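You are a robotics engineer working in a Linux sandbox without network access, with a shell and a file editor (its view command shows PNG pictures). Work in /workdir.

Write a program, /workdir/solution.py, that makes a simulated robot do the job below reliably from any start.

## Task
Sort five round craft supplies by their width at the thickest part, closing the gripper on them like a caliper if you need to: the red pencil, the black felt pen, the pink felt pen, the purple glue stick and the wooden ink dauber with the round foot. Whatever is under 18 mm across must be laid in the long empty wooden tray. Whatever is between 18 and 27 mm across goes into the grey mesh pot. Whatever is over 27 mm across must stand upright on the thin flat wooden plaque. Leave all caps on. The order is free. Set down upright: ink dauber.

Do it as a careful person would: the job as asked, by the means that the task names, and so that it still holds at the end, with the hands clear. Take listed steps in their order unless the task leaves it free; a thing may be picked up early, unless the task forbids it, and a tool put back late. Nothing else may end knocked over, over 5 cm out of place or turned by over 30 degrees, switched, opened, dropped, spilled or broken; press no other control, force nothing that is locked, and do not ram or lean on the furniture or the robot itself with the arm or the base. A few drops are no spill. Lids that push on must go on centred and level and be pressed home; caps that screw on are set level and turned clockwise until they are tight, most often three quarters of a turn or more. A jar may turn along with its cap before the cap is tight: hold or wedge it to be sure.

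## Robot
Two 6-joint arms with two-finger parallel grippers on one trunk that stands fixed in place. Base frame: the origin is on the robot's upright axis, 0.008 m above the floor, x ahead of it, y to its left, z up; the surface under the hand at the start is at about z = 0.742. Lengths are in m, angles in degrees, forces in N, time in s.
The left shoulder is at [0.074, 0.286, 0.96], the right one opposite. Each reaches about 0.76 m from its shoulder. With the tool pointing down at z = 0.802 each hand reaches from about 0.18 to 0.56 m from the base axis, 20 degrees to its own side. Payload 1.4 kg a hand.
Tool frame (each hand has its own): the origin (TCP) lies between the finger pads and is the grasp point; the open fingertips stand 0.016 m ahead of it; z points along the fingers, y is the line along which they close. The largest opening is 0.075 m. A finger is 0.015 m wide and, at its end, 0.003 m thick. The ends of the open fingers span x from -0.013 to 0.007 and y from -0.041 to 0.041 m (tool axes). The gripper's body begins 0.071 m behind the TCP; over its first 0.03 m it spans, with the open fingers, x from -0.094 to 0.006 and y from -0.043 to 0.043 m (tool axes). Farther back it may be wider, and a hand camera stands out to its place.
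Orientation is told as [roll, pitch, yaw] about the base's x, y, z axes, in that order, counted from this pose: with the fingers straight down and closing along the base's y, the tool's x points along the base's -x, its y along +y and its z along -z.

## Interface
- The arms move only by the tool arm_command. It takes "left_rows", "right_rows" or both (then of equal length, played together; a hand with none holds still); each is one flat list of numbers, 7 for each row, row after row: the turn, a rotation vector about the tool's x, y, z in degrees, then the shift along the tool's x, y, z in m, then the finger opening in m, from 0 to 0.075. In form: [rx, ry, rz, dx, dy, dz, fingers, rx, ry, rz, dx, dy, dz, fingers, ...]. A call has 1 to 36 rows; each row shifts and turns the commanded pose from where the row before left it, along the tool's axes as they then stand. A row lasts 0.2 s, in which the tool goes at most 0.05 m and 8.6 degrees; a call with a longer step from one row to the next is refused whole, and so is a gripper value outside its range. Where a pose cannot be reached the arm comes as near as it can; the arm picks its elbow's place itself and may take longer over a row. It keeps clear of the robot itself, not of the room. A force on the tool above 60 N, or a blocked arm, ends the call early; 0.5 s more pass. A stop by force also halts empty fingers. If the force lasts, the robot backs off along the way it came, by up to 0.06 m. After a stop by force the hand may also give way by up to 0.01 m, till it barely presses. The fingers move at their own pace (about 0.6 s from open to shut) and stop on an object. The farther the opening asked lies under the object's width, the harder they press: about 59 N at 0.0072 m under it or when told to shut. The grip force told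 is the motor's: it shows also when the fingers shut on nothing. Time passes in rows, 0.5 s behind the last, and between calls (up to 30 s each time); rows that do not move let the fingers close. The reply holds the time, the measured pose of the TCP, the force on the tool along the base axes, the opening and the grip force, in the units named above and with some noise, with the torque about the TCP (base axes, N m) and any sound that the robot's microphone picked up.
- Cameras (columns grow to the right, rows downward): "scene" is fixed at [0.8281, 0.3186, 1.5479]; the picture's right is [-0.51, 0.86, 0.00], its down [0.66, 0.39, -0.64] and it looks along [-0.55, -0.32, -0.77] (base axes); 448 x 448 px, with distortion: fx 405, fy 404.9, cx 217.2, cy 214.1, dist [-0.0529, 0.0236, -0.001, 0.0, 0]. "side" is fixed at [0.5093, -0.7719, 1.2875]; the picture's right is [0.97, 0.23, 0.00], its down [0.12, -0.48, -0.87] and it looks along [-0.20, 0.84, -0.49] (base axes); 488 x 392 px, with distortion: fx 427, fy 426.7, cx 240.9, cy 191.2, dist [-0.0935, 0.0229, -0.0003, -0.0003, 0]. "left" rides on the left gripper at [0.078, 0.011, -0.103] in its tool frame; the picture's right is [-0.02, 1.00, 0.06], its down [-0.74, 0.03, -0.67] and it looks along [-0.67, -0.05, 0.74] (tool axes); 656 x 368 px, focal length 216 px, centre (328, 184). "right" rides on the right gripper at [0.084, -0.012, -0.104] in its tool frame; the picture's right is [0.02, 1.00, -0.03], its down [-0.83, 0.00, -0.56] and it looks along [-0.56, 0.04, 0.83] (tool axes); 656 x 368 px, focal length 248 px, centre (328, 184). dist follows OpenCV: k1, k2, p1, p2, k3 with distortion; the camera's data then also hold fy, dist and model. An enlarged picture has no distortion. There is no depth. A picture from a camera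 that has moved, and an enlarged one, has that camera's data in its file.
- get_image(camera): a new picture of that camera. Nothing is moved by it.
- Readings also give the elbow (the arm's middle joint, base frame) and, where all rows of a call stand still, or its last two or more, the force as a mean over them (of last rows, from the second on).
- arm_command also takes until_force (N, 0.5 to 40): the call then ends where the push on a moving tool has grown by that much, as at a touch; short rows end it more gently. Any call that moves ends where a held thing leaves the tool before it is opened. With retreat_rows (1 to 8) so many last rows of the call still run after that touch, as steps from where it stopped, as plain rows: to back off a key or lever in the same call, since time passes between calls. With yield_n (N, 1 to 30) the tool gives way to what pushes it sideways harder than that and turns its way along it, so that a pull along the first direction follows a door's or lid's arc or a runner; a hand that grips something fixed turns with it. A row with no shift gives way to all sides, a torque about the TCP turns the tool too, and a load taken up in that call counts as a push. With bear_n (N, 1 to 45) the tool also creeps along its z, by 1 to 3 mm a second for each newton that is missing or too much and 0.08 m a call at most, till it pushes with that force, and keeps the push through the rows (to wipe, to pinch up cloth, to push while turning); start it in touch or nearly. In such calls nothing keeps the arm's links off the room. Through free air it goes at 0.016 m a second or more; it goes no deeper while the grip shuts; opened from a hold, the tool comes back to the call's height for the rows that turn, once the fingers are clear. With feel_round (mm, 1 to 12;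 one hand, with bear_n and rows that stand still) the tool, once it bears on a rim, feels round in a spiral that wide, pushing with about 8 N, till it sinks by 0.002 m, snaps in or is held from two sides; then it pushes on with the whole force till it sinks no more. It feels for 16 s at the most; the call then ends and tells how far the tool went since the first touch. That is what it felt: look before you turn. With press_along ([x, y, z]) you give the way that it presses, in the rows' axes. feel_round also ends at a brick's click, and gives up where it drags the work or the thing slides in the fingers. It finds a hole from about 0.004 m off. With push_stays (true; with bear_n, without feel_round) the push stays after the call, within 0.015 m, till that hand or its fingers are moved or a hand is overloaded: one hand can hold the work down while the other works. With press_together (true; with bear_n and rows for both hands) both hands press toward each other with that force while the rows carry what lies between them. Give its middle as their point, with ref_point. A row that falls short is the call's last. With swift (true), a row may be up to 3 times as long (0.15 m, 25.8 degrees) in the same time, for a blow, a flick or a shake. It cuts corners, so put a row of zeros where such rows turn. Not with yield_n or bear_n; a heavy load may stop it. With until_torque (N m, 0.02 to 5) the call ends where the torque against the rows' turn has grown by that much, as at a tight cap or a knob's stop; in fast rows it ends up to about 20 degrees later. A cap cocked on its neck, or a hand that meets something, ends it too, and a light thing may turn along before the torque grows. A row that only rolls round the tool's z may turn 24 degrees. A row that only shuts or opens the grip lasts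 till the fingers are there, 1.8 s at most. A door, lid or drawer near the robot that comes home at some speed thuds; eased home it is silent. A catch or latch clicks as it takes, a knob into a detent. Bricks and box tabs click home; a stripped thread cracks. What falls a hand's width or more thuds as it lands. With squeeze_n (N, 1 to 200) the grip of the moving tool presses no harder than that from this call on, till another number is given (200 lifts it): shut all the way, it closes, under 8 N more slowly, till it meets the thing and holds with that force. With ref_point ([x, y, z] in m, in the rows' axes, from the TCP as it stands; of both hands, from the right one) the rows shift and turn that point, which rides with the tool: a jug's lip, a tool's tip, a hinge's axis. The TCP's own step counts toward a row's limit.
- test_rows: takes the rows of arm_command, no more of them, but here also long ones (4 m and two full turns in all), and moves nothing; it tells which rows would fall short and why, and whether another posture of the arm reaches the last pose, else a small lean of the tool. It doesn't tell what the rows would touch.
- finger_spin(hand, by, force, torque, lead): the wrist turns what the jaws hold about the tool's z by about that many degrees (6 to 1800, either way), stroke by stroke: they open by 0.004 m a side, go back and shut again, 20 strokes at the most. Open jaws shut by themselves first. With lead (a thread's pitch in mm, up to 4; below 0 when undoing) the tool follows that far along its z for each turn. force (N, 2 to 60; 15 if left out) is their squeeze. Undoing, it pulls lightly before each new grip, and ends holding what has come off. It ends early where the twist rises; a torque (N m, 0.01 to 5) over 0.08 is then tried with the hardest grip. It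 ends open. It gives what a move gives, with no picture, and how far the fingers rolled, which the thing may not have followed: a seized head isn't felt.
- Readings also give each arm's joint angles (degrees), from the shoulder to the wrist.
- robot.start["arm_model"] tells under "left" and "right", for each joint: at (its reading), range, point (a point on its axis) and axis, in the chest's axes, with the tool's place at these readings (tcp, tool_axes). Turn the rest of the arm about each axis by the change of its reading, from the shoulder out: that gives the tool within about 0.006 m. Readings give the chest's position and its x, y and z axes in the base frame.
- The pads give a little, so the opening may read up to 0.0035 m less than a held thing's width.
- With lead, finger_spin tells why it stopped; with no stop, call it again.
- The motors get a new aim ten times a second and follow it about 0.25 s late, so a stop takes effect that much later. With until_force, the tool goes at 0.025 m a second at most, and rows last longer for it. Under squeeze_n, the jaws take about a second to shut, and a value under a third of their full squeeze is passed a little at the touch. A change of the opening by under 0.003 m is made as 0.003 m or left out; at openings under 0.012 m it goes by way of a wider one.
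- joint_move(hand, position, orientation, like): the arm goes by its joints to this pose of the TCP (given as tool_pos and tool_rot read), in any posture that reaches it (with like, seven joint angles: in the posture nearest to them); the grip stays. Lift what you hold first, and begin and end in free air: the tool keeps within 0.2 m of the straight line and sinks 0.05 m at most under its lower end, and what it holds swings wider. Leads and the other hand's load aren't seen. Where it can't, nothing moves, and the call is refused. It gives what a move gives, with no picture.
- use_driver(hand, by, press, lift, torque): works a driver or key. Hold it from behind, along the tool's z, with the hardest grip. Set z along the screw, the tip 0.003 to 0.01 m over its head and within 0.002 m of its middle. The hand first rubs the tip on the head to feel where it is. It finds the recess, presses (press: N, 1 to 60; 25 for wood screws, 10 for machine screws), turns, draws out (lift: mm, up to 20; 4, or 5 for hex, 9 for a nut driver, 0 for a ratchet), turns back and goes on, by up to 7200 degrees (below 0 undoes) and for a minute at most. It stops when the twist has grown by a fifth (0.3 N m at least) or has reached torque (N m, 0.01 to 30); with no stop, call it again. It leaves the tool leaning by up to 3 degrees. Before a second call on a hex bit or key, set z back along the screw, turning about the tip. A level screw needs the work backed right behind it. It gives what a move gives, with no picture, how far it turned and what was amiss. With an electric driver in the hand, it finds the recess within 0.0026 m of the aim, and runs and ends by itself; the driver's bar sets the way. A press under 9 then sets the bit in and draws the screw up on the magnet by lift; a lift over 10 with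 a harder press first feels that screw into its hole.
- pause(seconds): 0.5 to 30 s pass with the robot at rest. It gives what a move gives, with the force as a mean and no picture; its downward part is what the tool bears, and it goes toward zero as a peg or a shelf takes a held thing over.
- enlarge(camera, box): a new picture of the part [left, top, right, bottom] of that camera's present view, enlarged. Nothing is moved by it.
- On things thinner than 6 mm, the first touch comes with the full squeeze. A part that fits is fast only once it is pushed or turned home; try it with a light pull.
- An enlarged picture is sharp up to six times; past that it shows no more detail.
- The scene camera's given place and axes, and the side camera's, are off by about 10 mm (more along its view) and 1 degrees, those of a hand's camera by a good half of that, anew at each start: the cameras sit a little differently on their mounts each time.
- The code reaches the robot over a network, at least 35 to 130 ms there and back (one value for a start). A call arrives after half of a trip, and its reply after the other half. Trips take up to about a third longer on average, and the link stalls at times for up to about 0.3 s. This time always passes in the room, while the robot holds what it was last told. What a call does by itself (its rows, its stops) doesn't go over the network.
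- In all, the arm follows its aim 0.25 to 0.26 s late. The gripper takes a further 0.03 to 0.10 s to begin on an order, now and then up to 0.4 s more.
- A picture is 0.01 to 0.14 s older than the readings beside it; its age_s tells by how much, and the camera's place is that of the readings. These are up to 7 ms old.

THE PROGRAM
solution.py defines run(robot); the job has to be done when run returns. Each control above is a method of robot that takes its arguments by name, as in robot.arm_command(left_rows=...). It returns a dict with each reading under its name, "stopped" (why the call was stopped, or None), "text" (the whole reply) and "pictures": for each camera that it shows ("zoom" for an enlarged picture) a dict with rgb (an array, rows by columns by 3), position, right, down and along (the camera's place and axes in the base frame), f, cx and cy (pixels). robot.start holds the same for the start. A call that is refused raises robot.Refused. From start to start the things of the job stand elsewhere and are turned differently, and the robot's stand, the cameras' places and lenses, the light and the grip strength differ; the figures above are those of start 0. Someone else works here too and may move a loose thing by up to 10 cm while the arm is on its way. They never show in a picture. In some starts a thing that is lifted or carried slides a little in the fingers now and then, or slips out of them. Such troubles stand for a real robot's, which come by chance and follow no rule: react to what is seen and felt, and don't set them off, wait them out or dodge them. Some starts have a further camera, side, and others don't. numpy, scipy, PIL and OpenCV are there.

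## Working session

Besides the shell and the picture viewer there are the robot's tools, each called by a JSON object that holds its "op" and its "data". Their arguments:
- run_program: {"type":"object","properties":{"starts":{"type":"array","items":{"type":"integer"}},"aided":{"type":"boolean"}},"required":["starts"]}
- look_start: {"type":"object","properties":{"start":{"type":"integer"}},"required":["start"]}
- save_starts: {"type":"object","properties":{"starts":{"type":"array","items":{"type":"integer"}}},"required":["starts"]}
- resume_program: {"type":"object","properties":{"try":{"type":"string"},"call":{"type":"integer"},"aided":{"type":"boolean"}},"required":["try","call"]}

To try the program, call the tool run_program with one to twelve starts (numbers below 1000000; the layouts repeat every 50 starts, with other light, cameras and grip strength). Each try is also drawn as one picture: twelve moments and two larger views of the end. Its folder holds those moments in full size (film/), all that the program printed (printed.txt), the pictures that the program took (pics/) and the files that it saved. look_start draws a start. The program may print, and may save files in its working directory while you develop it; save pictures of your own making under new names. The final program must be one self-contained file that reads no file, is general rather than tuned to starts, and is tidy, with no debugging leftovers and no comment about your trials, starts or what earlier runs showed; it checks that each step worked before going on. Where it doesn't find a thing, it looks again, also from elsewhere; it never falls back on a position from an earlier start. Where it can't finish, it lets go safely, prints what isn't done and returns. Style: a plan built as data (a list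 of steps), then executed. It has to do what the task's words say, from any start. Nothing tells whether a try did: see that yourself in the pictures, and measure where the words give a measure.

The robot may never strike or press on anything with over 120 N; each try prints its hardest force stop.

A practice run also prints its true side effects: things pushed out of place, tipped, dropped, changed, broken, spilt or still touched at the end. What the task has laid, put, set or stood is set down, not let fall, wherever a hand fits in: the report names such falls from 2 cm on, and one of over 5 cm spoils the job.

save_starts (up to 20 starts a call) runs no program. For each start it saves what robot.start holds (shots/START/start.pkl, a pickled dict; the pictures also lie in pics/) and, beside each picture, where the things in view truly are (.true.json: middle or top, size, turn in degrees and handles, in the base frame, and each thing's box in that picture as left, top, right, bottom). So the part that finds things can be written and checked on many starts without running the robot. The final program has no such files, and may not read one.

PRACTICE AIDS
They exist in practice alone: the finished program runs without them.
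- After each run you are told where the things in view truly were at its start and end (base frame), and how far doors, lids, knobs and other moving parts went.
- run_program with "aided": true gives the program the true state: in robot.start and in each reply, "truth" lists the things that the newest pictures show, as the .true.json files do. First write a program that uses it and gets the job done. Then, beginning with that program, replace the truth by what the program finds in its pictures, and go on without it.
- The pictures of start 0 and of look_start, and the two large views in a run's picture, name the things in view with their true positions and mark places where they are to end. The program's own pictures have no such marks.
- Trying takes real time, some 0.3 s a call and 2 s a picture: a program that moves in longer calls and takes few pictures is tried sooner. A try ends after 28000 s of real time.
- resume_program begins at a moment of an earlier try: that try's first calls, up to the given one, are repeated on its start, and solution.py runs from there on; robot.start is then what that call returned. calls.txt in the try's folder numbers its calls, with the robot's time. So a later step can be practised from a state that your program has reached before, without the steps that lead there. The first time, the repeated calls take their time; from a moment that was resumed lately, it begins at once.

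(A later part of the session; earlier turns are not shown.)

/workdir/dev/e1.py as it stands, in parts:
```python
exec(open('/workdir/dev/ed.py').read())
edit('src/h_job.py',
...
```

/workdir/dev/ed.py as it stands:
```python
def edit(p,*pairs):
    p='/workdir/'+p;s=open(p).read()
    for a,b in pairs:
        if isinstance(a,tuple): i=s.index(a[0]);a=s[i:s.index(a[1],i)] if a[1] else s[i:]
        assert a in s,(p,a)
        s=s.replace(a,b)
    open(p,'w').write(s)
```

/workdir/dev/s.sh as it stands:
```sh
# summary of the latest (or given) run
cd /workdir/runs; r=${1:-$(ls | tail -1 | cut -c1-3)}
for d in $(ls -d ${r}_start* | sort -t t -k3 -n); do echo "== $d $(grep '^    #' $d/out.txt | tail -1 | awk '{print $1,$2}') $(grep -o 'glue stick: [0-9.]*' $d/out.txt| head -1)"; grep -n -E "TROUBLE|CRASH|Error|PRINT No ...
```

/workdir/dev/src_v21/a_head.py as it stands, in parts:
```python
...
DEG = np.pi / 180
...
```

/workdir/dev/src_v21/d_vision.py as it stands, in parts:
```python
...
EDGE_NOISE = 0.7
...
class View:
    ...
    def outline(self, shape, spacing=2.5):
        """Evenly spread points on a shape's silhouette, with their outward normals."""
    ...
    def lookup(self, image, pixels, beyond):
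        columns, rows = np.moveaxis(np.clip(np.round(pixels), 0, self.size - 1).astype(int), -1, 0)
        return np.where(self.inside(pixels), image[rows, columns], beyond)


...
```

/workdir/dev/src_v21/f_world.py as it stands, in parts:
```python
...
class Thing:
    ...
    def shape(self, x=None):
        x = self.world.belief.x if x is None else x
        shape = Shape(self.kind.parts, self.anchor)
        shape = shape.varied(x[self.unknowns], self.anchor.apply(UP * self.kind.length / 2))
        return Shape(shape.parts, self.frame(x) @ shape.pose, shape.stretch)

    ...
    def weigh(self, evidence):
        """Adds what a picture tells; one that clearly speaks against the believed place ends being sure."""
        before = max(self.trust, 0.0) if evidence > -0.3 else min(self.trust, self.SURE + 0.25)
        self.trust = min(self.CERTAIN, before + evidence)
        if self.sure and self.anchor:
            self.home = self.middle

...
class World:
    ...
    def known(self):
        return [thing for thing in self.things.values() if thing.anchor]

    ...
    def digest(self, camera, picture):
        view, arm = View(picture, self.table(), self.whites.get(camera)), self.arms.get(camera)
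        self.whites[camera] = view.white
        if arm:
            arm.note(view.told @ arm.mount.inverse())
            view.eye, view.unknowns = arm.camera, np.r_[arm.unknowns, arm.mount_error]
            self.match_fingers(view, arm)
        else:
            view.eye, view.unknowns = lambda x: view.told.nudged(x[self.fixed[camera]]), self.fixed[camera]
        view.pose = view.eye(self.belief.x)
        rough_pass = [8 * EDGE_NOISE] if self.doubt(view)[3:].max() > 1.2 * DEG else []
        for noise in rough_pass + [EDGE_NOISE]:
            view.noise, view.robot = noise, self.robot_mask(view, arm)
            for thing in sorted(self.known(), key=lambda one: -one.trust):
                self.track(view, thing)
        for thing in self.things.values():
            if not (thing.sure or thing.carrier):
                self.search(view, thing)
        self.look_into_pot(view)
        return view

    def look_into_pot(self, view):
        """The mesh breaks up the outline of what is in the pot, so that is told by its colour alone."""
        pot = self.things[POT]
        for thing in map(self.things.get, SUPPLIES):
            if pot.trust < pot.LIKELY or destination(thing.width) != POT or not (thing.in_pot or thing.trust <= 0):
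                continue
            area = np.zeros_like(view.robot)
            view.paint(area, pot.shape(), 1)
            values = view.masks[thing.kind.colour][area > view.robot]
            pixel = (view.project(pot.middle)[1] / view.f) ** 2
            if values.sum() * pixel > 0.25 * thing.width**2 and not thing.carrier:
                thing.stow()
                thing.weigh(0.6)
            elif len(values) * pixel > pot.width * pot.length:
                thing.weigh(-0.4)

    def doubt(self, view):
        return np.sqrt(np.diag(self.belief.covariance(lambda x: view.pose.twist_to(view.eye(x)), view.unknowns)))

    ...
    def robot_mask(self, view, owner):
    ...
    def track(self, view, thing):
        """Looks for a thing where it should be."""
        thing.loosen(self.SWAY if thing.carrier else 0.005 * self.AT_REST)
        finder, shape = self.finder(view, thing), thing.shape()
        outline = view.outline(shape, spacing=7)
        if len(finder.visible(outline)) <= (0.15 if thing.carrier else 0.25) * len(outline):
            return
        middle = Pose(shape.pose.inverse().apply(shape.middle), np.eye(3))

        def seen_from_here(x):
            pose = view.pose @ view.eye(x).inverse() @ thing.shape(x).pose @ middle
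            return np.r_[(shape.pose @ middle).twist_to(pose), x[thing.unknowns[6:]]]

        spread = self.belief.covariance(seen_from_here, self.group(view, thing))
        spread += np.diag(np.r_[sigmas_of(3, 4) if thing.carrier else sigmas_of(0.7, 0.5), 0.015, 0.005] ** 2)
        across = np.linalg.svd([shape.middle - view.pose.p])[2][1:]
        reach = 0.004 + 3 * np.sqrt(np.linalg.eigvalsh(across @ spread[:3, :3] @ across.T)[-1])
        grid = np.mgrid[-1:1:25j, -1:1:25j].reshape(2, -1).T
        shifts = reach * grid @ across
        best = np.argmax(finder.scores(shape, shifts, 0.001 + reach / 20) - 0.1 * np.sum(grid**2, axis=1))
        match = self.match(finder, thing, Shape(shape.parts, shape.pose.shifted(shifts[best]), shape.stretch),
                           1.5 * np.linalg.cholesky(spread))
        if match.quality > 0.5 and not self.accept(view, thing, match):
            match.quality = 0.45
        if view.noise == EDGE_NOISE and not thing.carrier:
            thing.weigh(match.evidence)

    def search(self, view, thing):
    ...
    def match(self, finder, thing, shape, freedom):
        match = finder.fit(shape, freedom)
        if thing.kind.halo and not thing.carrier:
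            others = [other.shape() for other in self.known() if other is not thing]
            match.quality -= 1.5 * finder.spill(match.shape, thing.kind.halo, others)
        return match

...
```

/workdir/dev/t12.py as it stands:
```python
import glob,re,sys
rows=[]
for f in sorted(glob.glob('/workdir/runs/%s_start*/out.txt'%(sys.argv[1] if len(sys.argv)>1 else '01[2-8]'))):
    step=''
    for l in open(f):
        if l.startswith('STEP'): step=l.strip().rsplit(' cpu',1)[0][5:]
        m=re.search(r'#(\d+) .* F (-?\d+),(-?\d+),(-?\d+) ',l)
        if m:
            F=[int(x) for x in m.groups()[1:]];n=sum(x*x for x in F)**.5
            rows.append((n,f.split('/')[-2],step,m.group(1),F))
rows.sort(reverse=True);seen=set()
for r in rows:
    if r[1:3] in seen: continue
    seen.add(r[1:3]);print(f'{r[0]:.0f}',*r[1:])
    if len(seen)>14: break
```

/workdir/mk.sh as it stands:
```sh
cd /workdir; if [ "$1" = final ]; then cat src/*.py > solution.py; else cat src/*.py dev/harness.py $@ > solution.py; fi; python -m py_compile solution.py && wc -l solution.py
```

```bash
cd /workdir && export OMP_NUM_THREADS=1 && (python dev/off5.py 0 1.6 > /tmp/p0 & python dev/off5.py 1 1.6 > /tmp/p1; wait); tail -qn1 /tmp/p0 /tmp/p1; python - <<'E'
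exec(open('dev/ed.py').read())
edit('src/f_world.py',(("        rough_pass = [8 * EDGE_NOISE]","        for thing in self.things.values():\n            if not (thing.sure or"),
'''        if self.doubt(view)[3:].max() > 1.2 * DEG:
            self.align(view, arm)
        view.noise, view.robot = EDGE_NOISE, self.robot_mask(view, arm)
        for thing in self.by_weight(view):
            thing.weigh(self.track(view, thing))
'''),
("    def look_into_pot(self, view):",'''    def by_weight(self, view):
        """The known things; first those that are well trusted and show large."""
        def weight(thing):
            return thing.trust * np.sqrt(np.sum(view.lookup(view.robot, view.outline(thing.shape()).pixels, 1) == 0))

        return sorted(self.known(), key=weight, reverse=True)

    def align(self, view, arm):
        """Finds roughly how a doubtful camera is turned, trying several things as the first clue."""
        view.noise, view.robot = 8 * EDGE_NOISE, self.robot_mask(view, arm)
        belief, things, outcomes = self.belief, self.by_weight(view), []
        before = belief.x, belief.P
        for first in range(3):
            belief.x, belief.P = map(np.copy, before)
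            view.pose = view.eye(belief.x)
            evidence = sum(self.track(view, thing) for thing in things[first:] + things[:first])
            outcomes.append((evidence, belief.x, belief.P, view.pose))
        _, belief.x, belief.P, view.pose = max(outcomes, key=lambda outcome: outcome[0])

    def look_into_pot(self, view):'''),
('''        """Looks for a thing where it should be."""''','''        """Looks for a thing where it should be, and tells how much speaks for its resting there."""'''),
("""* len(outline):
            return
""","""* len(outline):
            return 0.0
"""),
("""        if view.noise == EDGE_NOISE and not thing.carrier:
            thing.weigh(match.evidence)
""","""        return 0.0 if thing.carrier else match.evidence
"""))
E
grep -n -A8 "def weigh" src/f_world.py
```

```text
bad 0 of 189 0.36 s each
bad 6 of 189 0.36 s each
46:    def weigh(self, evidence):
47-        """Adds what a picture tells; one that clearly speaks against the believed place ends being sure."""
48-        before = max(self.trust, 0.0) if evidence > -0.3 else min(self.trust, self.SURE + 0.25)
49-        self.trust = min(self.CERTAIN, before + evidence)
50-        if self.sure and self.anchor:
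51-            self.home = self.middle
52-
53-    def stow(self):
54-        self.anchor = self.carrier = None
--
166:        def weight(thing):
167-            return thing.trust * np.sqrt(np.sum(view.lookup(view.robot, view.outline(thing.shape()).pixels, 1) == 0))
168-
169-        return sorted(self.known(), key=weight, reverse=True)
170-
171-    def align(self, view, arm):
172-        """Finds roughly how a doubtful camera is turned, trying several things as the first clue."""
173-        view.noise, view.robot = 8 * EDGE_NOISE, self.robot_mask(view, arm)
174-        belief, things, outcomes = self.belief, self.by_weight(view), []
```

```bash
cd /workdir && export OMP_NUM_THREADS=1 && (python dev/off5.py 0 1.6 > /tmp/p0 & python dev/off5.py 1 1.6 > /tmp/p1; wait); cat /tmp/p0 /tmp/p1
```

```text
bad 0 of 189 0.69 s each
021_start9010 1 side 1 {'tray': 0.7, 'plaq': 0.9, 'glue': 0.9, 'ink ': 1.0, 'pot': 0.9, 'red ': -0.2, 'pink': -0.5, 'blac': 0.6}
021_start9010 3 right 0 {'blac': 1.0, 'tray': 1.0, 'pink': 0.9, 'ink ': 0.7, 'red ': -0.6, 'glue': -0.8, 'plaq': 0.8, 'pot': 0.0}
021_start9010 3 right 1 {'blac': 1.0, 'tray': 1.0, 'pink': 0.9, 'ink ': 0.7, 'red ': -0.6, 'glue': -0.8, 'plaq': 0.9, 'pot': 0.0}
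021_start9010 3 right 2 {'blac': 1.0, 'tray': 1.0, 'ink ': 0.7, 'pink': 0.9, 'red ': -0.6, 'glue': -0.8, 'plaq': 0.8, 'pot': 0.0}
bad 4 of 189 0.7 s each
```

```bash
cd /workdir && for d in runs/01[2-47-9]_* runs/021_*; do echo "$(grep -o GATE $d/out.txt | wc -l) $(tail -n +12 $d/out.txt | grep -o '\]\*' | wc -l) $d"; done | sort -rn | awk '$1>0 || $2>0' | head -20; sh mk.sh
```

```text
22 5 runs/021_start9010
6 1 runs/013_start27
4 0 runs/014_start33
3 0 runs/019_start70
2 0 runs/021_start6006
2 0 runs/021_start1000
2 0 runs/019_start68
2 0 runs/018_start65
2 0 runs/014_start30
1 0 runs/021_start7007
1 0 runs/021_start4003
1 0 runs/021_start12013
1 0 runs/018_start68
1 0 runs/018_start184
1 0 runs/018_start101
1 0 runs/017_start61
1 0 runs/013_start25
1 0 runs/012_start13
1604 solution.py
```

```bash
cd /workdir && for r in 013_start27 014_start33 019_start70 021_start6006 021_start1000; do echo $r; grep -n "GATE" runs/$r/out.txt | cut -c1-170; done
```

```text
013_start27
138:  [30] left 0.2s tray:94/78 pink:100/94 red:99/86 GATE blac:96/98 ?glue[] inpot 0.0,0.0
157:  [33] left 0.3s tray:99/44 pink:100/41 GATE blac:45/88! pot:83/49 ?blac[70,49] ?glue[] inpot 15.5,106.5
160:  [34] left 0.3s tray:99/42 pink:100/41 pot:75/42 GATE blac:45/88! ?blac[78,60] inpot 12.0,80.7
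163:  [35] left 0.3s tray:100/41 pink:100/41 pot:73/34 GATE blac:45/89! ?blac[75,73] inpot 6.6,52.5
196:  [41] left 0.5s tray:99/49 red:100/39 pot:76/53 pink:100/77 GATE blac:45/86! ?blac[73,66] inpot 15.6,99.3
199:  [42] left 0.4s tray:100/48 pink:99/77 pot:73/42 GATE blac:45/85! ?blac[85,67]* inpot 9.5,74.4
014_start33
83:  [17] right 0.2s tray:100/48 pink:100/56 GATE GATE red:45/33! blac:100/75 glue:96/64 pot:91/100
179:  [37] left 0.2s tray:92/69 GATE red:99/88 blac:100/80 plaq:91/83 ink:85/100 pot:98/50 pink:92/100 inpot 1.2,52.7
226:  [48] right 0.1s tray:94/83 pink:81/100 GATE red:45/56! blac:98/100 plaq:93/64 ?glue[] inpot 0.0,0.6
019_start70
126:  [35] right 0.2s tray:100/34 pink:95/34 GATE GATE pot:76/82
176:  [49] side 0.7s tray:95/61 plaq:90/85 ink:96/100 GATE pink:45/61! pot:96/89 ?pink[-8] ?blac[27] ?glue[]
021_start6006
29:  [8] right 0.1s plaq:92/91 ink:97/43 GATE pot:88/43
128:  [36] right 0.1s tray:93/57 pink:82/100 red:100/51 blac:78/100 GATE pot:45/39!
021_start1000
146:  [38] right 0.2s tray:98/27 GATE pink:91/28 glue:97/100 plaq:95/51 ink:96/100 pot:99/50
156:  [39] right 0.2s tray:100/30 GATE pink:45/30! glue:90/66 plaq:100/41 ink:91/100 pot:92/48
```

{"op": "run_program", "data": {"starts": [9010,13014,14015,15016,16017,17019,18024,19026,20027,21029,22031,23032]}}

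```text
start 9010: the program ran to its end; ended at 261 s after 138 calls; force stops 0; side effects: none; picture: runs/022_start9010/film.png
truly, at the start (base frame, m): black felt pen middle [0.266, 0.249, 0.757], turned -97.0 degrees; pencil tray top [0.306, 0.08, 0.754], turned 179.0 degrees; pink felt pen middle [0.223, -0.038, 0.757], turned -97.0 degrees; red pencil middle [0.246, -0.165, 0.755], turned 34.0 degrees; ink dauber middle [0.418, -0.227, 0.784], turned -100.0 degrees; plaque 2 face top [0.485, -0.142, 0.755], turned 176.0 degrees; glue stick middle [0.385, -0.146, 0.79], turned -79.0 degrees; pen pot top [0.503, -0.047, 0.755], turned -7.0 degrees; crumpled pink paper ball middle [0.447, -0.323, 0.765], turned -121.0 degrees; rubber stamp middle [0.509, -0.279, 0.788], turned -59.0 degrees; glue stick cap middle [0.385, -0.146, 0.825], turned -79.0 degrees; wooden plaque middle [0.485, -0.142, 0.753], turned 176.0 degrees; black felt pen cap middle [0.216, 0.255, 0.757], turned -97.0 degrees; shavings tray middle [0.604, -0.409, 0.776], turned -97.0 degrees; pencil tray middle [0.306, 0.08, 0.757], turned 179.0 degrees; lilac blossom paper middle [0.634, 0.347, 0.753], its own corners [[0.679, 0.417, 0.751], [0.661, 0.268, 0.751], [0.661, 0.268, 0.752], [0.679, 0.417, 0.752]], 51% lying open
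truly, at the end (base frame, m): black felt pen middle [0.306, 0.114, 0.76], turned -91.0 degrees; pencil tray top [0.305, 0.08, 0.754], turned 179.0 degrees; pink felt pen middle [0.306, 0.046, 0.76], turned -91.0 degrees; red pencil middle [0.304, 0.079, 0.758], turned -1.0 degrees; ink dauber middle [0.485, -0.143, 0.788], turned -111.0 degrees; plaque 2 face top [0.485, -0.142, 0.755], turned 176.0 degrees; glue stick middle [0.502, -0.049, 0.794], turned -74.0 degrees; pen pot top [0.503, -0.047, 0.755], turned -7.0 degrees; crumpled pink paper ball middle [0.447, -0.323, 0.765], turned -121.0 degrees; rubber stamp middle [0.509, -0.279, 0.788], turned -59.0 degrees; black felt pen cap middle [0.256, 0.115, 0.76], turned -91.0 degrees; shavings tray middle [0.604, -0.409, 0.776], turned -97.0 degrees; crumpled green paper ball middle [0.532, 0.717, 0.765], turned -68.0 degrees
truly, parts that move: ink pad lid turns from 0 (shut) to 120 (open) degrees: -0 at the start, -0 to -0 on the way, -0 at the end; sharpener crank turns from 0 (shut) to 360 (open) degrees: 0 at the start, 0 to 0 on the way, 0 at the end

start 13014: the program ran to its end; ended at 275 s after 136 calls; force stops 0; side effects: none; picture: runs/022_start13014/film.png
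truly, at the start (base frame, m): black felt pen middle [0.253, 0.236, 0.756], turned -89.0 degrees; pencil tray top [0.294, 0.089, 0.753], turned 27.0 degrees; pink felt pen middle [0.246, -0.054, 0.756], turned -89.0 degrees; red pencil middle [0.305, -0.214, 0.754], turned -104.0 degrees; ink dauber middle [0.397, -0.168, 0.783], turned 4.0 degrees; plaque 2 face top [0.486, -0.217, 0.754], turned -163.0 degrees; glue stick middle [0.373, -0.233, 0.791], turned -96.0 degrees; pen pot top [0.53, -0.078, 0.755], turned -74.0 degrees; glue stick cap middle [0.373, -0.233, 0.829], turned -96.0 degrees; wooden plaque middle [0.486, -0.217, 0.752], turned -163.0 degrees; crumpled pink paper ball middle [0.534, -0.381, 0.763], turned -60.0 degrees; black felt pen cap middle [0.202, 0.236, 0.756], turned -89.0 degrees; rubber stamp middle [0.619, -0.28, 0.787], turned -127.0 degrees; lilac blossom paper middle [0.606, 0.38, 0.752], its own corners [[0.641, 0.455, 0.75], [0.643, 0.305, 0.75], [0.642, 0.305, 0.751], [0.641, 0.455, 0.751]], 51% lying open; pencil tray middle [0.294, 0.089, 0.756], turned 27.0 degrees; pen pot middle [0.53, -0.078, 0.803], turned -74.0 degrees
truly, at the end (base frame, m): black felt pen middle [0.291, 0.096, 0.759], turned -63.0 degrees; pencil tray top [0.292, 0.091, 0.753], turned 28.0 degrees; pink felt pen middle [0.306, 0.059, 0.759], turned -63.0 degrees; red pencil middle [0.276, 0.12, 0.757], turned -152.0 degrees; ink dauber middle [0.486, -0.218, 0.787], turned -7.0 degrees; plaque 2 face top [0.486, -0.217, 0.754], turned -163.0 degrees; glue stick middle [0.529, -0.076, 0.795], turned -62.0 degrees; pen pot top [0.53, -0.078, 0.755], turned -74.0 degrees; crumpled pink paper ball middle [0.534, -0.381, 0.763], turned -60.0 degrees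; crumpled green paper ball middle [0.481, 0.691, 0.763], turned -89.0 degrees; wooden plaque middle [0.486, -0.217, 0.752], turned -163.0 degrees; lilac blossom paper middle [0.606, 0.38, 0.752], its own corners [[0.641, 0.455, 0.75], [0.643, 0.305, 0.75], [0.642, 0.305, 0.751], [0.641, 0.455, 0.751]], 51% lying open; pencil tray middle [0.292, 0.091, 0.756], turned 28.0 degrees; cotton swab middle [0.657, 0.558, 0.787], turned -127.0 degrees
truly, parts that move: ink pad lid turns from 0 (shut) to 120 (open) degrees: -0 at the start, -0 to -0 on the way, -0 at the end

start 14015: the program ran to its end; ended at 255 s after 130 calls; force stops 0; side effects: none; picture: runs/022_start14015/film.png
truly, at the start (base frame, m): black felt pen middle [0.294, 0.22, 0.747], turned -96.0 degrees; pencil tray top [0.383, 0.059, 0.744], turned -102.0 degrees; pink felt pen middle [0.253, -0.067, 0.747], turned -96.0 degrees; red pencil middle [0.288, -0.227, 0.744], turned -109.0 degrees; ink dauber middle [0.374, -0.25, 0.773], turned 95.0 degrees; plaque 2 face top [0.466, -0.301, 0.745], turned 28.0 degrees; glue stick middle [0.408, -0.189, 0.78], turned -86.0 degrees; pen pot top [0.504, -0.181, 0.745], turned -180.0 degrees; glue stick cap middle [0.408, -0.189, 0.817], turned -86.0 degrees; black felt pen cap middle [0.244, 0.225, 0.747], turned -96.0 degrees; pen pot middle [0.504, -0.181, 0.791], turned -180.0 degrees; wooden plaque middle [0.466, -0.301, 0.743], turned 28.0 degrees; pink felt pen cap middle [0.203, -0.062, 0.747], turned -96.0 degrees; pencil tray middle [0.383, 0.059, 0.747], turned -102.0 degrees; crumpled pink paper ball middle [0.514, -0.412, 0.754], turned -49.0 degrees; ink pad lid middle [0.611, -0.18, 0.756], turned to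 -0.0 degrees (shut 0.0, open 120.0)
truly, at the end (base frame, m): black felt pen middle [0.415, 0.05, 0.75], turned -11.0 degrees; pencil tray top [0.383, 0.059, 0.744], turned -102.0 degrees; pink felt pen middle [0.382, 0.055, 0.75], turned 168.0 degrees; red pencil middle [0.348, 0.062, 0.747], turned -102.0 degrees; ink dauber middle [0.467, -0.301, 0.777], turned 105.0 degrees; plaque 2 face top [0.466, -0.301, 0.745], turned 28.0 degrees; glue stick middle [0.508, -0.18, 0.784], turned -68.0 degrees; pen pot top [0.504, -0.181, 0.745], turned -180.0 degrees; crumpled pink paper ball middle [0.514, -0.412, 0.754], turned -49.0 degrees; wooden plaque middle [0.466, -0.301, 0.743], turned 28.0 degrees; glue stick cap middle [0.508, -0.18, 0.821], turned -68.0 degrees; crumpled green paper ball middle [0.574, 0.645, 0.754], turned -96.0 degrees; pen pot middle [0.504, -0.181, 0.791], turned -180.0 degrees; shavings tray middle [0.638, -0.435, 0.766], turned -96.0 degrees; pink felt pen cap middle [0.392, 0.104, 0.75], turned 168.0 degrees
truly, parts that move: ink pad lid turns from 0 (shut) to 120 (open) degrees: -0 at the start, -0 to -0 on the way, -0 at the end; sharpener crank turns from 0 (shut) to 360 (open) degrees: 0 at the start, 0 to 0 on the way, 0 at the end

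start 15016: the program ran to its end; ended at 276 s after 135 calls; force stops 0; side effects: none; picture: runs/022_start15016/film.png
truly, at the start (base frame, m): black felt pen middle [0.272, 0.285, 0.752], turned -88.0 degrees; pencil tray top [0.373, 0.095, 0.748], turned -13.0 degrees; pink felt pen middle [0.271, -0.005, 0.752], turned -88.0 degrees; red pencil middle [0.323, -0.159, 0.749], turned -20.0 degrees; ink dauber middle [0.421, -0.111, 0.778], turned -138.0 degrees; plaque 2 face top [0.536, -0.21, 0.749], turned 111.0 degrees; glue stick middle [0.457, -0.218, 0.785], turned -72.0 degrees; pen pot top [0.527, -0.037, 0.75], turned 10.0 degrees; glue stick cap middle [0.457, -0.218, 0.822], turned -72.0 degrees; crumpled pink paper ball middle [0.542, -0.328, 0.759], turned -40.0 degrees; wooden plaque middle [0.536, -0.21, 0.747], turned 111.0 degrees; black felt pen cap middle [0.221, 0.283, 0.752], turned -88.0 degrees; bone folder middle [0.55, 0.158, 0.748], turned -21.0 degrees; pencil tray middle [0.373, 0.095, 0.751], turned -13.0 degrees; rubber stamp middle [0.621, -0.256, 0.782], turned -117.0 degrees; lilac blossom paper middle [0.622, 0.436, 0.747], its own corners [[0.655, 0.512, 0.746], [0.66, 0.362, 0.746], [0.66, 0.362, 0.746], [0.655, 0.512, 0.746]], 51% lying open
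truly, at the end (base frame, m): black felt pen middle [0.384, 0.128, 0.755], turned -103.0 degrees; pencil tray top [0.373, 0.095, 0.748], turned -13.0 degrees; pink felt pen middle [0.375, 0.096, 0.755], turned -103.0 degrees; red pencil middle [0.364, 0.058, 0.752], turned -13.0 degrees; ink dauber middle [0.535, -0.21, 0.782], turned -155.0 degrees; plaque 2 face top [0.536, -0.21, 0.749], turned 111.0 degrees; glue stick middle [0.521, -0.039, 0.789], turned -38.0 degrees; pen pot top [0.526, -0.037, 0.75], turned 10.0 degrees; crumpled pink paper ball middle [0.542, -0.328, 0.759], turned -40.0 degrees; black felt pen cap middle [0.335, 0.14, 0.755], turned -103.0 degrees; crumpled green paper ball middle [0.49, 0.744, 0.759], turned -88.0 degrees; pink felt pen cap middle [0.325, 0.107, 0.755], turned -103.0 degrees; lilac blossom paper middle [0.622, 0.436, 0.747], its own corners [[0.655, 0.512, 0.746], [0.66, 0.362, 0.746], [0.66, 0.362, 0.746], [0.655, 0.512, 0.746]], 51% lying open
truly, parts that move: ink pad lid turns from 0 (shut) to 120 (open) degrees: -0 at the start, -0 to -0 on the way, -0 at the end

start 16017: the program ran to its end; ended at 257 s after 128 calls; force stops 0; side effects: none; picture: runs/022_start16017/film.png
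truly, at the start (base frame, m): black felt pen middle [0.257, 0.297, 0.753], turned -86.0 degrees; pencil tray top [0.365, 0.158, 0.75], turned 104.0 degrees; pink felt pen middle [0.269, 0.007, 0.753], turned -86.0 degrees; red pencil middle [0.301, -0.087, 0.751], turned -135.0 degrees; ink dauber middle [0.424, -0.068, 0.779], turned 151.0 degrees; plaque 2 face top [0.526, -0.134, 0.751], turned 68.0 degrees; glue stick middle [0.445, -0.251, 0.786], turned -104.0 degrees; pen pot top [0.555, -0.004, 0.751], turned -66.0 degrees; pencil tray middle [0.365, 0.158, 0.753], turned 104.0 degrees; black felt pen cap middle [0.206, 0.293, 0.753], turned -86.0 degrees; bone folder middle [0.569, 0.14, 0.75], turned -38.0 degrees; lilac blossom paper middle [0.599, 0.464, 0.749], its own corners [[0.629, 0.542, 0.747], [0.641, 0.392, 0.747], [0.641, 0.392, 0.747], [0.629, 0.542, 0.747]], 51% lying open; pink felt pen cap middle [0.219, 0.003, 0.753], turned -86.0 degrees; glue stick cap middle [0.445, -0.251, 0.823], turned -104.0 degrees; yellow paper cube figure middle [0.716, 0.268, 0.761], turned -45.0 degrees; eraser middle [0.676, 0.129, 0.752], turned -112.0 degrees
truly, at the end (base frame, m): black felt pen middle [0.399, 0.166, 0.756], turned -167.0 degrees; pencil tray top [0.365, 0.158, 0.75], turned 104.0 degrees; pink felt pen middle [0.365, 0.159, 0.756], turned -167.0 degrees; red pencil middle [0.332, 0.149, 0.754], turned 103.0 degrees; ink dauber middle [0.528, -0.134, 0.783], turned 138.0 degrees; plaque 2 face top [0.526, -0.134, 0.751], turned 68.0 degrees; glue stick middle [0.561, 0.001, 0.79], turned -81.0 degrees; pen pot top [0.555, -0.004, 0.751], turned -66.0 degrees; pink felt pen cap middle [0.353, 0.208, 0.756], turned -167.0 degrees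; black felt pen cap middle [0.387, 0.215, 0.756], turned -167.0 degrees; crumpled pink paper ball middle [0.503, -0.298, 0.76], turned -35.0 degrees; crumpled green paper ball middle [0.453, 0.766, 0.761], turned -86.0 degrees; pencil tray middle [0.365, 0.158, 0.753], turned 104.0 degrees; lilac blossom paper middle [0.599, 0.464, 0.749], its own corners [[0.629, 0.542, 0.747], [0.641, 0.392, 0.747], [0.641, 0.392, 0.747], [0.629, 0.542, 0.747]], 51% lying open; cotton swab middle [0.62, 0.577, 0.787], turned -35.0 degrees; cotton swab middle [0.617, 0.581, 0.783], turned -60.0 degrees
truly, parts that move: ink pad lid turns from 0 (shut) to 120 (open) degrees: -0 at the start, -0 to -0 on the way, -0 at the end; sharpener crank turns from 0 (shut) to 360 (open) degrees: 0 at the start, 0 to 0 on the way, 0 at the end

start 17019: the program ran to its end; ended at 256 s after 128 calls; force stops 0; side effects: none; picture: runs/022_start17019/film.png
truly, at the start (base frame, m): black felt pen middle [0.229, 0.333, 0.756], turned -83.0 degrees; pencil tray top [0.338, 0.189, 0.753], turned 3.0 degrees; pink felt pen middle [0.252, 0.044, 0.756], turned -83.0 degrees; red pencil middle [0.352, -0.027, 0.754], turned 64.0 degrees; ink dauber middle [0.433, -0.041, 0.783], turned 107.0 degrees; plaque 2 face top [0.545, -0.091, 0.754], turned -92.0 degrees; glue stick middle [0.47, -0.102, 0.791], turned -73.0 degrees; pen pot top [0.51, 0.046, 0.754], turned 121.0 degrees; pencil tray middle [0.338, 0.189, 0.756], turned 3.0 degrees; bone folder middle [0.567, 0.269, 0.753], turned -16.0 degrees; glue stick cap middle [0.47, -0.102, 0.829], turned -73.0 degrees; crumpled pink paper ball middle [0.578, -0.196, 0.763], turned -56.0 degrees; black felt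 pen cap middle [0.178, 0.327, 0.756], turned -83.0 degrees; wooden plaque middle [0.545, -0.091, 0.752], turned -92.0 degrees; pen pot middle [0.51, 0.046, 0.799], turned 121.0 degrees; lilac blossom paper middle [0.564, 0.513, 0.752], its own corners [[0.591, 0.592, 0.75], [0.609, 0.443, 0.75], [0.609, 0.442, 0.751], [0.591, 0.591, 0.751]], 51% lying open
truly, at the end (base frame, m): black felt pen middle [0.339, 0.184, 0.759], turned -87.0 degrees; pencil tray top [0.338, 0.185, 0.753], turned 3.0 degrees; pink felt pen middle [0.337, 0.154, 0.759], turned -87.0 degrees; red pencil middle [0.331, 0.219, 0.757], turned -177.0 degrees; ink dauber middle [0.544, -0.09, 0.787], turned 96.0 degrees; plaque 2 face top [0.545, -0.091, 0.754], turned -92.0 degrees; glue stick middle [0.508, 0.046, 0.795], turned -18.0 degrees; pen pot top [0.51, 0.047, 0.754], turned 121.0 degrees; black felt pen cap middle [0.289, 0.182, 0.759], turned -87.0 degrees; pencil tray middle [0.338, 0.185, 0.756], turned 3.0 degrees; lilac blossom paper middle [0.564, 0.513, 0.752], its own corners [[0.591, 0.592, 0.75], [0.609, 0.443, 0.75], [0.609, 0.442, 0.751], [0.591, 0.591, 0.751]], 51% lying open; pink felt pen cap middle [0.287, 0.151, 0.759], turned -87.0 degrees; crumpled green paper ball middle [0.407, 0.809, 0.764], turned -83.0 degrees; red paper vase middle [0.564, 0.679, 0.773], turned -118.0 degrees; bone folder middle [0.567, 0.269, 0.753], turned -16.0 degrees
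truly, parts that move: sharpener crank turns from 0 (shut) to 360 (open) degrees: 0 at the start, 0 to 0 on the way, 0 at the end; ink pad lid turns from 0 (shut) to 120 (open) degrees: -0 at the start, -0 to -0 on the way, -0 at the end

start 18024: the program ran to its end; ended at 338 s after 170 calls; force stops 0; side effects: none; picture: runs/022_start18024/film.png
truly, at the start (base frame, m): black felt pen middle [0.291, 0.271, 0.754], turned -96.0 degrees; pencil tray top [0.306, 0.09, 0.751], turned 158.0 degrees; pink felt pen middle [0.25, -0.016, 0.754], turned -96.0 degrees; red pencil middle [0.273, -0.094, 0.751], turned -159.0 degrees; ink dauber middle [0.301, -0.242, 0.78], turned -94.0 degrees; plaque 2 face top [0.542, -0.14, 0.752], turned 85.0 degrees; glue stick middle [0.386, -0.131, 0.789], turned -78.0 degrees; pen pot top [0.527, -0.034, 0.752], turned 2.0 degrees; black felt pen cap middle [0.241, 0.277, 0.754], turned -96.0 degrees; glue stick cap middle [0.386, -0.131, 0.827], turned -78.0 degrees; pencil tray middle [0.306, 0.09, 0.754], turned 158.0 degrees; bone folder middle [0.542, 0.075, 0.751], turned -17.0 degrees; lilac blossom paper middle [0.659, 0.371, 0.749], its own corners [[0.703, 0.442, 0.748], [0.687, 0.293, 0.748], [0.686, 0.293, 0.748], [0.703, 0.442, 0.748]], 51% lying open; pink felt pen cap middle [0.199, -0.011, 0.754], turned -96.0 degrees; red paper vase middle [0.656, 0.529, 0.768], turned -117.0 degrees; pen pot middle [0.527, -0.034, 0.796], turned 2.0 degrees
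truly, at the end (base frame, m): black felt pen middle [0.316, 0.121, 0.757], turned -112.0 degrees; pencil tray top [0.303, 0.09, 0.751], turned 157.0 degrees; pink felt pen middle [0.306, 0.088, 0.757], turned -113.0 degrees; red pencil middle [0.287, 0.059, 0.754], turned 158.0 degrees; ink dauber middle [0.543, -0.138, 0.784], turned -89.0 degrees; plaque 2 face top [0.542, -0.14, 0.752], turned 85.0 degrees; glue stick middle [0.527, -0.033, 0.792], turned -75.0 degrees; pen pot top [0.527, -0.034, 0.752], turned 3.0 degrees; crumpled pink paper ball middle [0.425, -0.307, 0.762], turned -113.0 degrees; crumpled green paper ball middle [0.517, 0.66, 0.761], turned -49.0 degrees; rubber stamp middle [0.538, -0.327, 0.785], turned -119.0 degrees; black felt pen cap middle [0.27, 0.14, 0.757], turned -112.0 degrees; pink felt pen cap middle [0.259, 0.107, 0.757], turned -113.0 degrees; cotton swab middle [0.65, 0.527, 0.786], turned -59.0 degrees; cotton swab middle [0.649, 0.531, 0.783], turned -84.0 degrees; cotton swab middle [0.651, 0.53, 0.783], turned -128.0 degrees
truly, parts that move: sharpener crank turns from 0 (shut) to 360 (open) degrees: 0 at the start, 0 to 0 on the way, 0 at the end; ink pad lid turns from 0 (shut) to 120 (open) degrees: -0 at the start, -0 to -0 on the way, -0 at the end

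start 19026: the program ran to its end; ended at 228 s after 122 calls; force stops 0; side effects: none; picture: runs/022_start19026/film.png
truly, at the start (base frame, m): black felt pen middle [0.29, 0.291, 0.756], turned -93.0 degrees; pencil tray top [0.384, 0.144, 0.753], turned 179.0 degrees; pink felt pen middle [0.266, 0.002, 0.756], turned -93.0 degrees; red pencil middle [0.31, -0.124, 0.753], turned -35.0 degrees; ink dauber middle [0.379, -0.205, 0.782], turned 36.0 degrees; plaque 2 face top [0.475, -0.175, 0.754], turned -82.0 degrees; glue stick middle [0.399, -0.089, 0.79], turned -76.0 degrees; pen pot top [0.498, -0.025, 0.753], turned 87.0 degrees; glue stick cap middle [0.399, -0.089, 0.828], turned -76.0 degrees; black felt pen cap middle [0.239, 0.294, 0.756], turned -93.0 degrees; pencil tray middle [0.384, 0.144, 0.756], turned 179.0 degrees; wooden plaque middle [0.475, -0.175, 0.752], turned -82.0 degrees; pink felt pen cap middle [0.215, 0.005, 0.756], turned -93.0 degrees; pen pot middle [0.498, -0.025, 0.796], turned 87.0 degrees; crumpled pink paper ball middle [0.492, -0.315, 0.764], turned -139.0 degrees; bone folder middle [0.583, 0.153, 0.753], turned -27.0 degrees
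truly, at the end (base frame, m): black felt pen middle [0.387, 0.179, 0.759], turned -91.0 degrees; pencil tray top [0.384, 0.144, 0.753], turned 179.0 degrees; pink felt pen middle [0.385, 0.109, 0.759], turned -91.0 degrees; red pencil middle [0.381, 0.144, 0.756], turned 0.0 degrees; ink dauber middle [0.475, -0.176, 0.786], turned 36.0 degrees; plaque 2 face top [0.475, -0.175, 0.754], turned -82.0 degrees; glue stick middle [0.498, -0.026, 0.794], turned -76.0 degrees; pen pot top [0.498, -0.025, 0.753], turned 87.0 degrees; crumpled pink paper ball middle [0.492, -0.315, 0.764], turned -139.0 degrees; black felt pen cap middle [0.336, 0.18, 0.759], turned -91.0 degrees; pencil tray middle [0.384, 0.144, 0.756], turned 179.0 degrees; pink felt pen cap middle [0.335, 0.11, 0.759], turned -91.0 degrees; wooden plaque middle [0.475, -0.175, 0.752], turned -82.0 degrees; crumpled green paper ball middle [0.544, 0.732, 0.763], turned -93.0 degrees
truly, parts that move: ink pad lid turns from 0 (shut) to 120 (open) degrees: -0 at the start, -0 to -0 on the way, -0 at the end

start 20027: the program ran to its end; ended at 265 s after 131 calls; force stops 0; side effects: none; picture: runs/022_start20027/film.png
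truly, at the start (base frame, m): black felt pen middle [0.251, 0.303, 0.764], turned -90.0 degrees; pencil tray top [0.284, 0.153, 0.761], turned 47.0 degrees; pink felt pen middle [0.241, 0.013, 0.764], turned -90.0 degrees; red pencil middle [0.305, -0.129, 0.762], turned -95.0 degrees; ink dauber middle [0.351, -0.132, 0.791], turned 167.0 degrees; plaque 2 face top [0.427, -0.145, 0.762], turned -60.0 degrees; glue stick middle [0.415, -0.055, 0.799], turned -87.0 degrees; pen pot top [0.514, 0.043, 0.762], turned -76.0 degrees; crumpled pink paper ball middle [0.448, -0.284, 0.771], turned -44.0 degrees; wooden plaque middle [0.427, -0.145, 0.76], turned -60.0 degrees; bone folder middle [0.507, 0.168, 0.761], turned -27.0 degrees; rubber stamp middle [0.585, -0.265, 0.795], turned -105.0 degrees; pencil tray middle [0.284, 0.153, 0.764], turned 47.0 degrees; black felt pen cap middle [0.2, 0.303, 0.764], turned -90.0 degrees; glue stick cap middle [0.415, -0.055, 0.837], turned -87.0 degrees; lilac blossom paper middle [0.605, 0.443, 0.76], its own corners [[0.642, 0.518, 0.758], [0.641, 0.368, 0.758], [0.641, 0.368, 0.759], [0.641, 0.518, 0.759]], 51% lying open
truly, at the end (base frame, m): black felt pen middle [0.261, 0.178, 0.767], turned -44.0 degrees; pencil tray top [0.284, 0.153, 0.761], turned 47.0 degrees; pink felt pen middle [0.307, 0.127, 0.767], turned 137.0 degrees; red pencil middle [0.282, 0.153, 0.765], turned 47.0 degrees; ink dauber middle [0.423, -0.146, 0.795], turned 160.0 degrees; plaque 2 face top [0.427, -0.145, 0.762], turned -60.0 degrees; glue stick middle [0.516, 0.043, 0.803], turned -112.0 degrees; pen pot top [0.514, 0.043, 0.762], turned -76.0 degrees; crumpled pink paper ball middle [0.448, -0.284, 0.771], turned -44.0 degrees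; pink felt pen cap middle [0.342, 0.164, 0.767], turned 137.0 degrees; pencil tray middle [0.284, 0.153, 0.764], turned 47.0 degrees; black felt pen cap middle [0.226, 0.142, 0.767], turned -44.0 degrees; lilac blossom paper middle [0.605, 0.443, 0.76], its own corners [[0.642, 0.518, 0.758], [0.641, 0.368, 0.758], [0.641, 0.368, 0.759], [0.641, 0.518, 0.759]], 51% lying open; crumpled green paper ball middle [0.484, 0.755, 0.771], turned -90.0 degrees; red paper vase middle [0.598, 0.598, 0.778], turned -90.0 degrees; wooden plaque middle [0.427, -0.145, 0.76], turned -60.0 degrees
truly, parts that move: sharpener crank turns from 0 (shut) to 360 (open) degrees: 0 at the start, 0 to 0 on the way, 0 at the end; ink pad lid turns from 0 (shut) to 120 (open) degrees: -0 at the start, -0 to -0 on the way, -0 at the end

start 21029: the program ran to its end; ended at 254 s after 130 calls; force stops 0; side effects: none; picture: runs/022_start21029/film.png
truly, at the start (base frame, m): black felt pen middle [0.272, 0.26, 0.766], turned -90.0 degrees; pencil tray top [0.313, 0.095, 0.762], turned -19.0 degrees; pink felt pen middle [0.265, -0.03, 0.766], turned -90.0 degrees; red pencil middle [0.33, -0.181, 0.763], turned -20.0 degrees; ink dauber middle [0.418, -0.294, 0.792], turned 84.0 degrees; plaque 2 face top [0.474, -0.238, 0.763], turned 89.0 degrees; glue stick middle [0.439, -0.128, 0.801], turned -90.0 degrees; pen pot top [0.523, -0.081, 0.764], turned -135.0 degrees; wooden plaque middle [0.474, -0.238, 0.762], turned 89.0 degrees; crumpled pink paper ball middle [0.518, -0.332, 0.774], turned -143.0 degrees; glue stick cap middle [0.439, -0.128, 0.839], turned -90.0 degrees; black felt pen cap middle [0.222, 0.259, 0.766], turned -90.0 degrees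; rubber stamp middle [0.57, -0.199, 0.797], turned -87.0 degrees; pencil tray middle [0.313, 0.095, 0.766], turned -19.0 degrees; pen pot middle [0.523, -0.081, 0.81], turned -135.0 degrees; lilac blossom paper middle [0.625, 0.403, 0.761], its own corners [[0.661, 0.478, 0.76], [0.662, 0.328, 0.76], [0.662, 0.328, 0.76], [0.661, 0.478, 0.76]], 51% lying open
truly, at the end (base frame, m): black felt pen middle [0.325, 0.127, 0.769], turned -109.0 degrees; pencil tray top [0.313, 0.095, 0.762], turned -19.0 degrees; pink felt pen middle [0.315, 0.095, 0.769], turned -109.0 degrees; red pencil middle [0.301, 0.063, 0.766], turned -18.0 degrees; ink dauber middle [0.473, -0.238, 0.796], turned 91.0 degrees; plaque 2 face top [0.474, -0.238, 0.763], turned 89.0 degrees; glue stick middle [0.522, -0.084, 0.805], turned -90.0 degrees; pen pot top [0.523, -0.081, 0.764], turned -135.0 degrees; crumpled pink paper ball middle [0.518, -0.332, 0.774], turned -143.0 degrees; wooden plaque middle [0.474, -0.238, 0.762], turned 89.0 degrees; black felt pen cap middle [0.278, 0.144, 0.769], turned -109.0 degrees; crumpled green paper ball middle [0.501, 0.714, 0.772], turned -90.0 degrees; pink felt pen cap middle [0.268, 0.112, 0.769], turned -109.0 degrees; cotton swab middle [0.647, 0.513, 0.798], turned -110.0 degrees; lilac blossom paper middle [0.625, 0.403, 0.761], its own corners [[0.661, 0.478, 0.76], [0.662, 0.328, 0.76], [0.662, 0.328, 0.76], [0.661, 0.478, 0.76]], 51% lying open; cotton swab middle [0.65, 0.512, 0.798], turned 8.0 degrees
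truly, parts that move: sharpener crank turns from 0 (shut) to 360 (open) degrees: 0 at the start, 0 to 0 on the way, 0 at the end; ink pad lid turns from 0 (shut) to 120 (open) degrees: -0 at the start, -0 to -0 on the way, -0 at the end

start 22031: the program ran to its end; ended at 251 s after 129 calls; force stops 0; side effects: none; picture: runs/022_start22031/film.png
truly, at the start (base frame, m): black felt pen middle [0.265, 0.247, 0.746], turned -96.0 degrees; pencil tray top [0.326, 0.09, 0.743], turned 6.0 degrees; pink felt pen middle [0.226, -0.041, 0.746], turned -96.0 degrees; red pencil middle [0.326, -0.09, 0.744], turned -96.0 degrees; ink dauber middle [0.375, -0.13, 0.773], turned 159.0 degrees; plaque 2 face top [0.451, -0.281, 0.744], turned -141.0 degrees; glue stick middle [0.311, -0.262, 0.779], turned -106.0 degrees; pen pot top [0.47, -0.162, 0.744], turned -13.0 degrees; glue stick cap middle [0.311, -0.262, 0.815], turned -106.0 degrees; black felt pen cap middle [0.214, 0.252, 0.746], turned -96.0 degrees; pen pot middle [0.47, -0.162, 0.791], turned -13.0 degrees; wooden plaque middle [0.451, -0.281, 0.742], turned -141.0 degrees; pencil tray middle [0.326, 0.09, 0.746], turned 6.0 degrees; crumpled pink paper ball middle [0.499, -0.396, 0.753], turned -111.0 degrees; pink felt pen cap middle [0.175, -0.036, 0.746], turned -96.0 degrees; rubber stamp middle [0.574, -0.307, 0.777], turned -77.0 degrees
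truly, at the end (base frame, m): black felt pen middle [0.325, 0.125, 0.749], turned -84.0 degrees; pencil tray top [0.326, 0.09, 0.743], turned 6.0 degrees; pink felt pen middle [0.329, 0.092, 0.749], turned -84.0 degrees; red pencil middle [0.329, 0.057, 0.747], turned 6.0 degrees; ink dauber middle [0.45, -0.282, 0.777], turned 93.0 degrees; plaque 2 face top [0.451, -0.281, 0.744], turned -141.0 degrees; glue stick middle [0.465, -0.161, 0.783], turned -94.0 degrees; pen pot top [0.47, -0.161, 0.744], turned -11.0 degrees; crumpled pink paper ball middle [0.499, -0.396, 0.753], turned -111.0 degrees; wooden plaque middle [0.451, -0.281, 0.742], turned -141.0 degrees; glue stick cap middle [0.465, -0.161, 0.819], turned -94.0 degrees; sharpener crank middle [0.619, -0.456, 0.794], turned to 0.0 degrees (shut 0.0, open 360.0); crumpled green paper ball middle [0.542, 0.673, 0.753], turned -96.0 degrees; black felt pen cap middle [0.275, 0.119, 0.749], turned -84.0 degrees; rubber stamp middle [0.574, -0.307, 0.777], turned -77.0 degrees; pen pot middle [0.47, -0.161, 0.791], turned -11.0 degrees
truly, parts that move: ink pad lid turns from 0 (shut) to 120 (open) degrees: -0 at the start, -0 to -0 on the way, -0 at the end; sharpener crank turns from 0 (shut) to 360 (open) degrees: 0 at the start, 0 to 0 on the way, 0 at the end

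start 23032: the program ran to its end; ended at 274 s after 135 calls; force stops 0; side effects: none; picture: runs/022_start23032/film.png
truly, at the start (base frame, m): black felt pen middle [0.251, 0.277, 0.754], turned -87.0 degrees; pencil tray top [0.351, 0.133, 0.751], turned 119.0 degrees; pink felt pen middle [0.259, -0.013, 0.754], turned -87.0 degrees; red pencil middle [0.28, -0.133, 0.751], turned -118.0 degrees; ink dauber middle [0.42, -0.11, 0.78], turned 89.0 degrees; plaque 2 face top [0.539, -0.143, 0.752], turned -105.0 degrees; glue stick middle [0.421, -0.201, 0.787], turned -97.0 degrees; pen pot top [0.537, -0.01, 0.752], turned -79.0 degrees; glue stick cap middle [0.421, -0.201, 0.824], turned -97.0 degrees; pink felt pen cap middle [0.208, -0.017, 0.754], turned -87.0 degrees; black felt pen cap middle [0.2, 0.274, 0.754], turned -87.0 degrees; pencil tray middle [0.351, 0.133, 0.754], turned 119.0 degrees; bone folder middle [0.511, 0.201, 0.751], turned 163.0 degrees; pen pot middle [0.537, -0.01, 0.794], turned -79.0 degrees; wooden plaque middle [0.539, -0.143, 0.75], turned -105.0 degrees; lilac blossom paper middle [0.596, 0.438, 0.749], its own corners [[0.628, 0.515, 0.748], [0.637, 0.365, 0.748], [0.636, 0.365, 0.748], [0.627, 0.515, 0.748]], 51% lying open
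truly, at the end (base frame, m): black felt pen middle [0.352, 0.131, 0.757], turned -151.0 degrees; pencil tray top [0.351, 0.133, 0.751], turned 119.0 degrees; pink felt pen middle [0.382, 0.147, 0.757], turned -151.0 degrees; red pencil middle [0.322, 0.112, 0.754], turned -61.0 degrees; ink dauber middle [0.538, -0.144, 0.784], turned 80.0 degrees; plaque 2 face top [0.539, -0.143, 0.752], turned -105.0 degrees; glue stick middle [0.529, -0.016, 0.791], turned -79.0 degrees; pen pot top [0.537, -0.01, 0.752], turned -79.0 degrees; pink felt pen cap middle [0.358, 0.192, 0.757], turned -151.0 degrees; black felt pen cap middle [0.327, 0.175, 0.757], turned -151.0 degrees; crumpled green paper ball middle [0.455, 0.742, 0.761], turned -87.0 degrees; lilac blossom paper middle [0.596, 0.438, 0.749], its own corners [[0.628, 0.515, 0.748], [0.637, 0.365, 0.748], [0.636, 0.365, 0.748], [0.627, 0.515, 0.748]], 51% lying open; pencil tray middle [0.351, 0.133, 0.754], turned 119.0 degrees; red paper vase middle [0.595, 0.642, 0.769], turned -99.0 degrees; bone folder middle [0.511, 0.201, 0.751], turned 163.0 degrees
truly, parts that move: ink pad lid turns from 0 (shut) to 120 (open) degrees: -0 at the start, -0 to -0 on the way, -0 at the end
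```

```bash
cd /workdir; sh dev/s.sh 022 200; python dev/t12.py 022 | head -3; grep -h "PRINT All\|PRINT Not" runs/022_start*/out.txt | sort | uniq -c; for d in runs/022_*; do echo "$(grep -o GATE $d/out.txt | wc -l) $(tail -n +12 $d/out.txt | grep -o '\]\*' | wc -l) $d"; done | sort -rn | awk '$1>0 || $2>0'
```

```text
== 022_start9010 #138 261s glue stick: 23.4
== 022_start13014 #136 275s glue stick: 25.1
== 022_start14015 #130 255s glue stick: 24.2
== 022_start15016 #135 276s glue stick: 24.3
== 022_start16017 #128 257s glue stick: 24.4
== 022_start17019 #128 256s glue stick: 25.0
== 022_start18024 #170 338s glue stick: 24.9
== 022_start19026 #122 228s glue stick: 24.9
== 022_start20027 #131 265s glue stick: 24.9
== 022_start21029 #130 254s glue stick: 25.3
== 022_start22031 #129 251s glue stick: 23.9
== 022_start23032 #135 274s glue stick: 24.3
12 022_start18024 pick black felt pen 39 [-3, 1, 12]
12 022_start23032 place glue stick 91 [10, 6, 2]
12 022_start17019 pick glue stick 73 [-8, 8, -3]
     12 PRINT All five supplies are sorted.
4 0 runs/022_start18024
1 0 runs/022_start23032
1 0 runs/022_start20027
1 0 runs/022_start17019
0 1 runs/022_start15016
0 1 runs/022_start13014
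```

```bash
cd /workdir && grep -n "STEP [pcs]\|GATE\|!\|\]\*" runs/022_start18024/out.txt | cut -c1-190; for s in 15016 13014; do tail -n +12 runs/022_start$s/out.txt | grep -B4 '\]\*' | cut -c1-200; done
```

```text
1:STEP survey cpu 1
4:  [0] scene 7.4s ?tray[73,70]* ?pink[97,97]* ?red[89,81]* ?blac[100,100]* ?glue[93,93]* ?plaq[94,36]* ?ink[93,89]* ?pot[95,91]*
11:STEP pick ink dauber cpu 14
29:STEP place ink dauber cpu 15
43:STEP check ink dauber cpu 16
45:STEP pick black felt pen cpu 16
64:STEP place black felt pen cpu 17
76:STEP check black felt pen cpu 17
77:  [19] left 0.2s red:100/100 GATE pink:100/100 GATE tray:88/74 GATE glue:97/93 blac:100/100
78:STEP pick red pencil cpu 18
82:  [20] right 0.2s pink:98/100 red:100/87 tray:77/78 glue:94/90 blac:98/53 GATE plaq:93/37 ink:97/56
94:STEP place red pencil cpu 19
108:STEP check red pencil cpu 19
110:STEP pick pink felt pen cpu 19
129:STEP place pink felt pen cpu 20
141:STEP check pink felt pen cpu 21
143:STEP pick glue stick cpu 21
151:  [38] right 0.2s glue:97/100 pot:46/40! plaq:97/69 pink:86/49 red:98/41 tray:100/38 ink:96/75
159:STEP place glue stick cpu 23
173:STEP check glue stick cpu 24
180:STEP survey cpu 25
189:STEP pick red pencil cpu 27
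208:STEP place red pencil cpu 28
222:STEP check red pencil cpu 29
224:STEP survey cpu 29
    #122 243s l n19 p 300.0,200.9,954.4 r 1,8,-16 F 0,1,2 g 20.5/0 
  [47] left 0.2s tray:92/83 red:100/87 pink:77/59 plaq:88/67 blac:100/30 ink:82/50
STEP survey cpu 26
    #124 247s l n16 p 243.5,479.8,966.4 r 1,2,19 F 3,2,1 g 20.5/0 
  [48] scene 0.2s tray:100/89 pot:93/100 plaq:100/89 red:100/96 pink:63/100 blac:87/100 ink:100/100 ?pink[92,76]* ?glue[]
  -> True -0.5,1.6,0.1,0.1,-0.1,0.1
    #90 179s l n3 p 288.7,94.5,770.5 r 1,2,29 F -1,1,2 g 20.7/0 
    #91 181s l n9 p 287.0,96.7,845.2 r 2,2,29 F -0,-0,-3 g 20.7/0 
STEP check black felt pen cpu 21
  [38] left 0.5s pot:85/81 pink:96/83 red:71/72 tray:96/56 blac:52/100 ?blac[98,76]*
```

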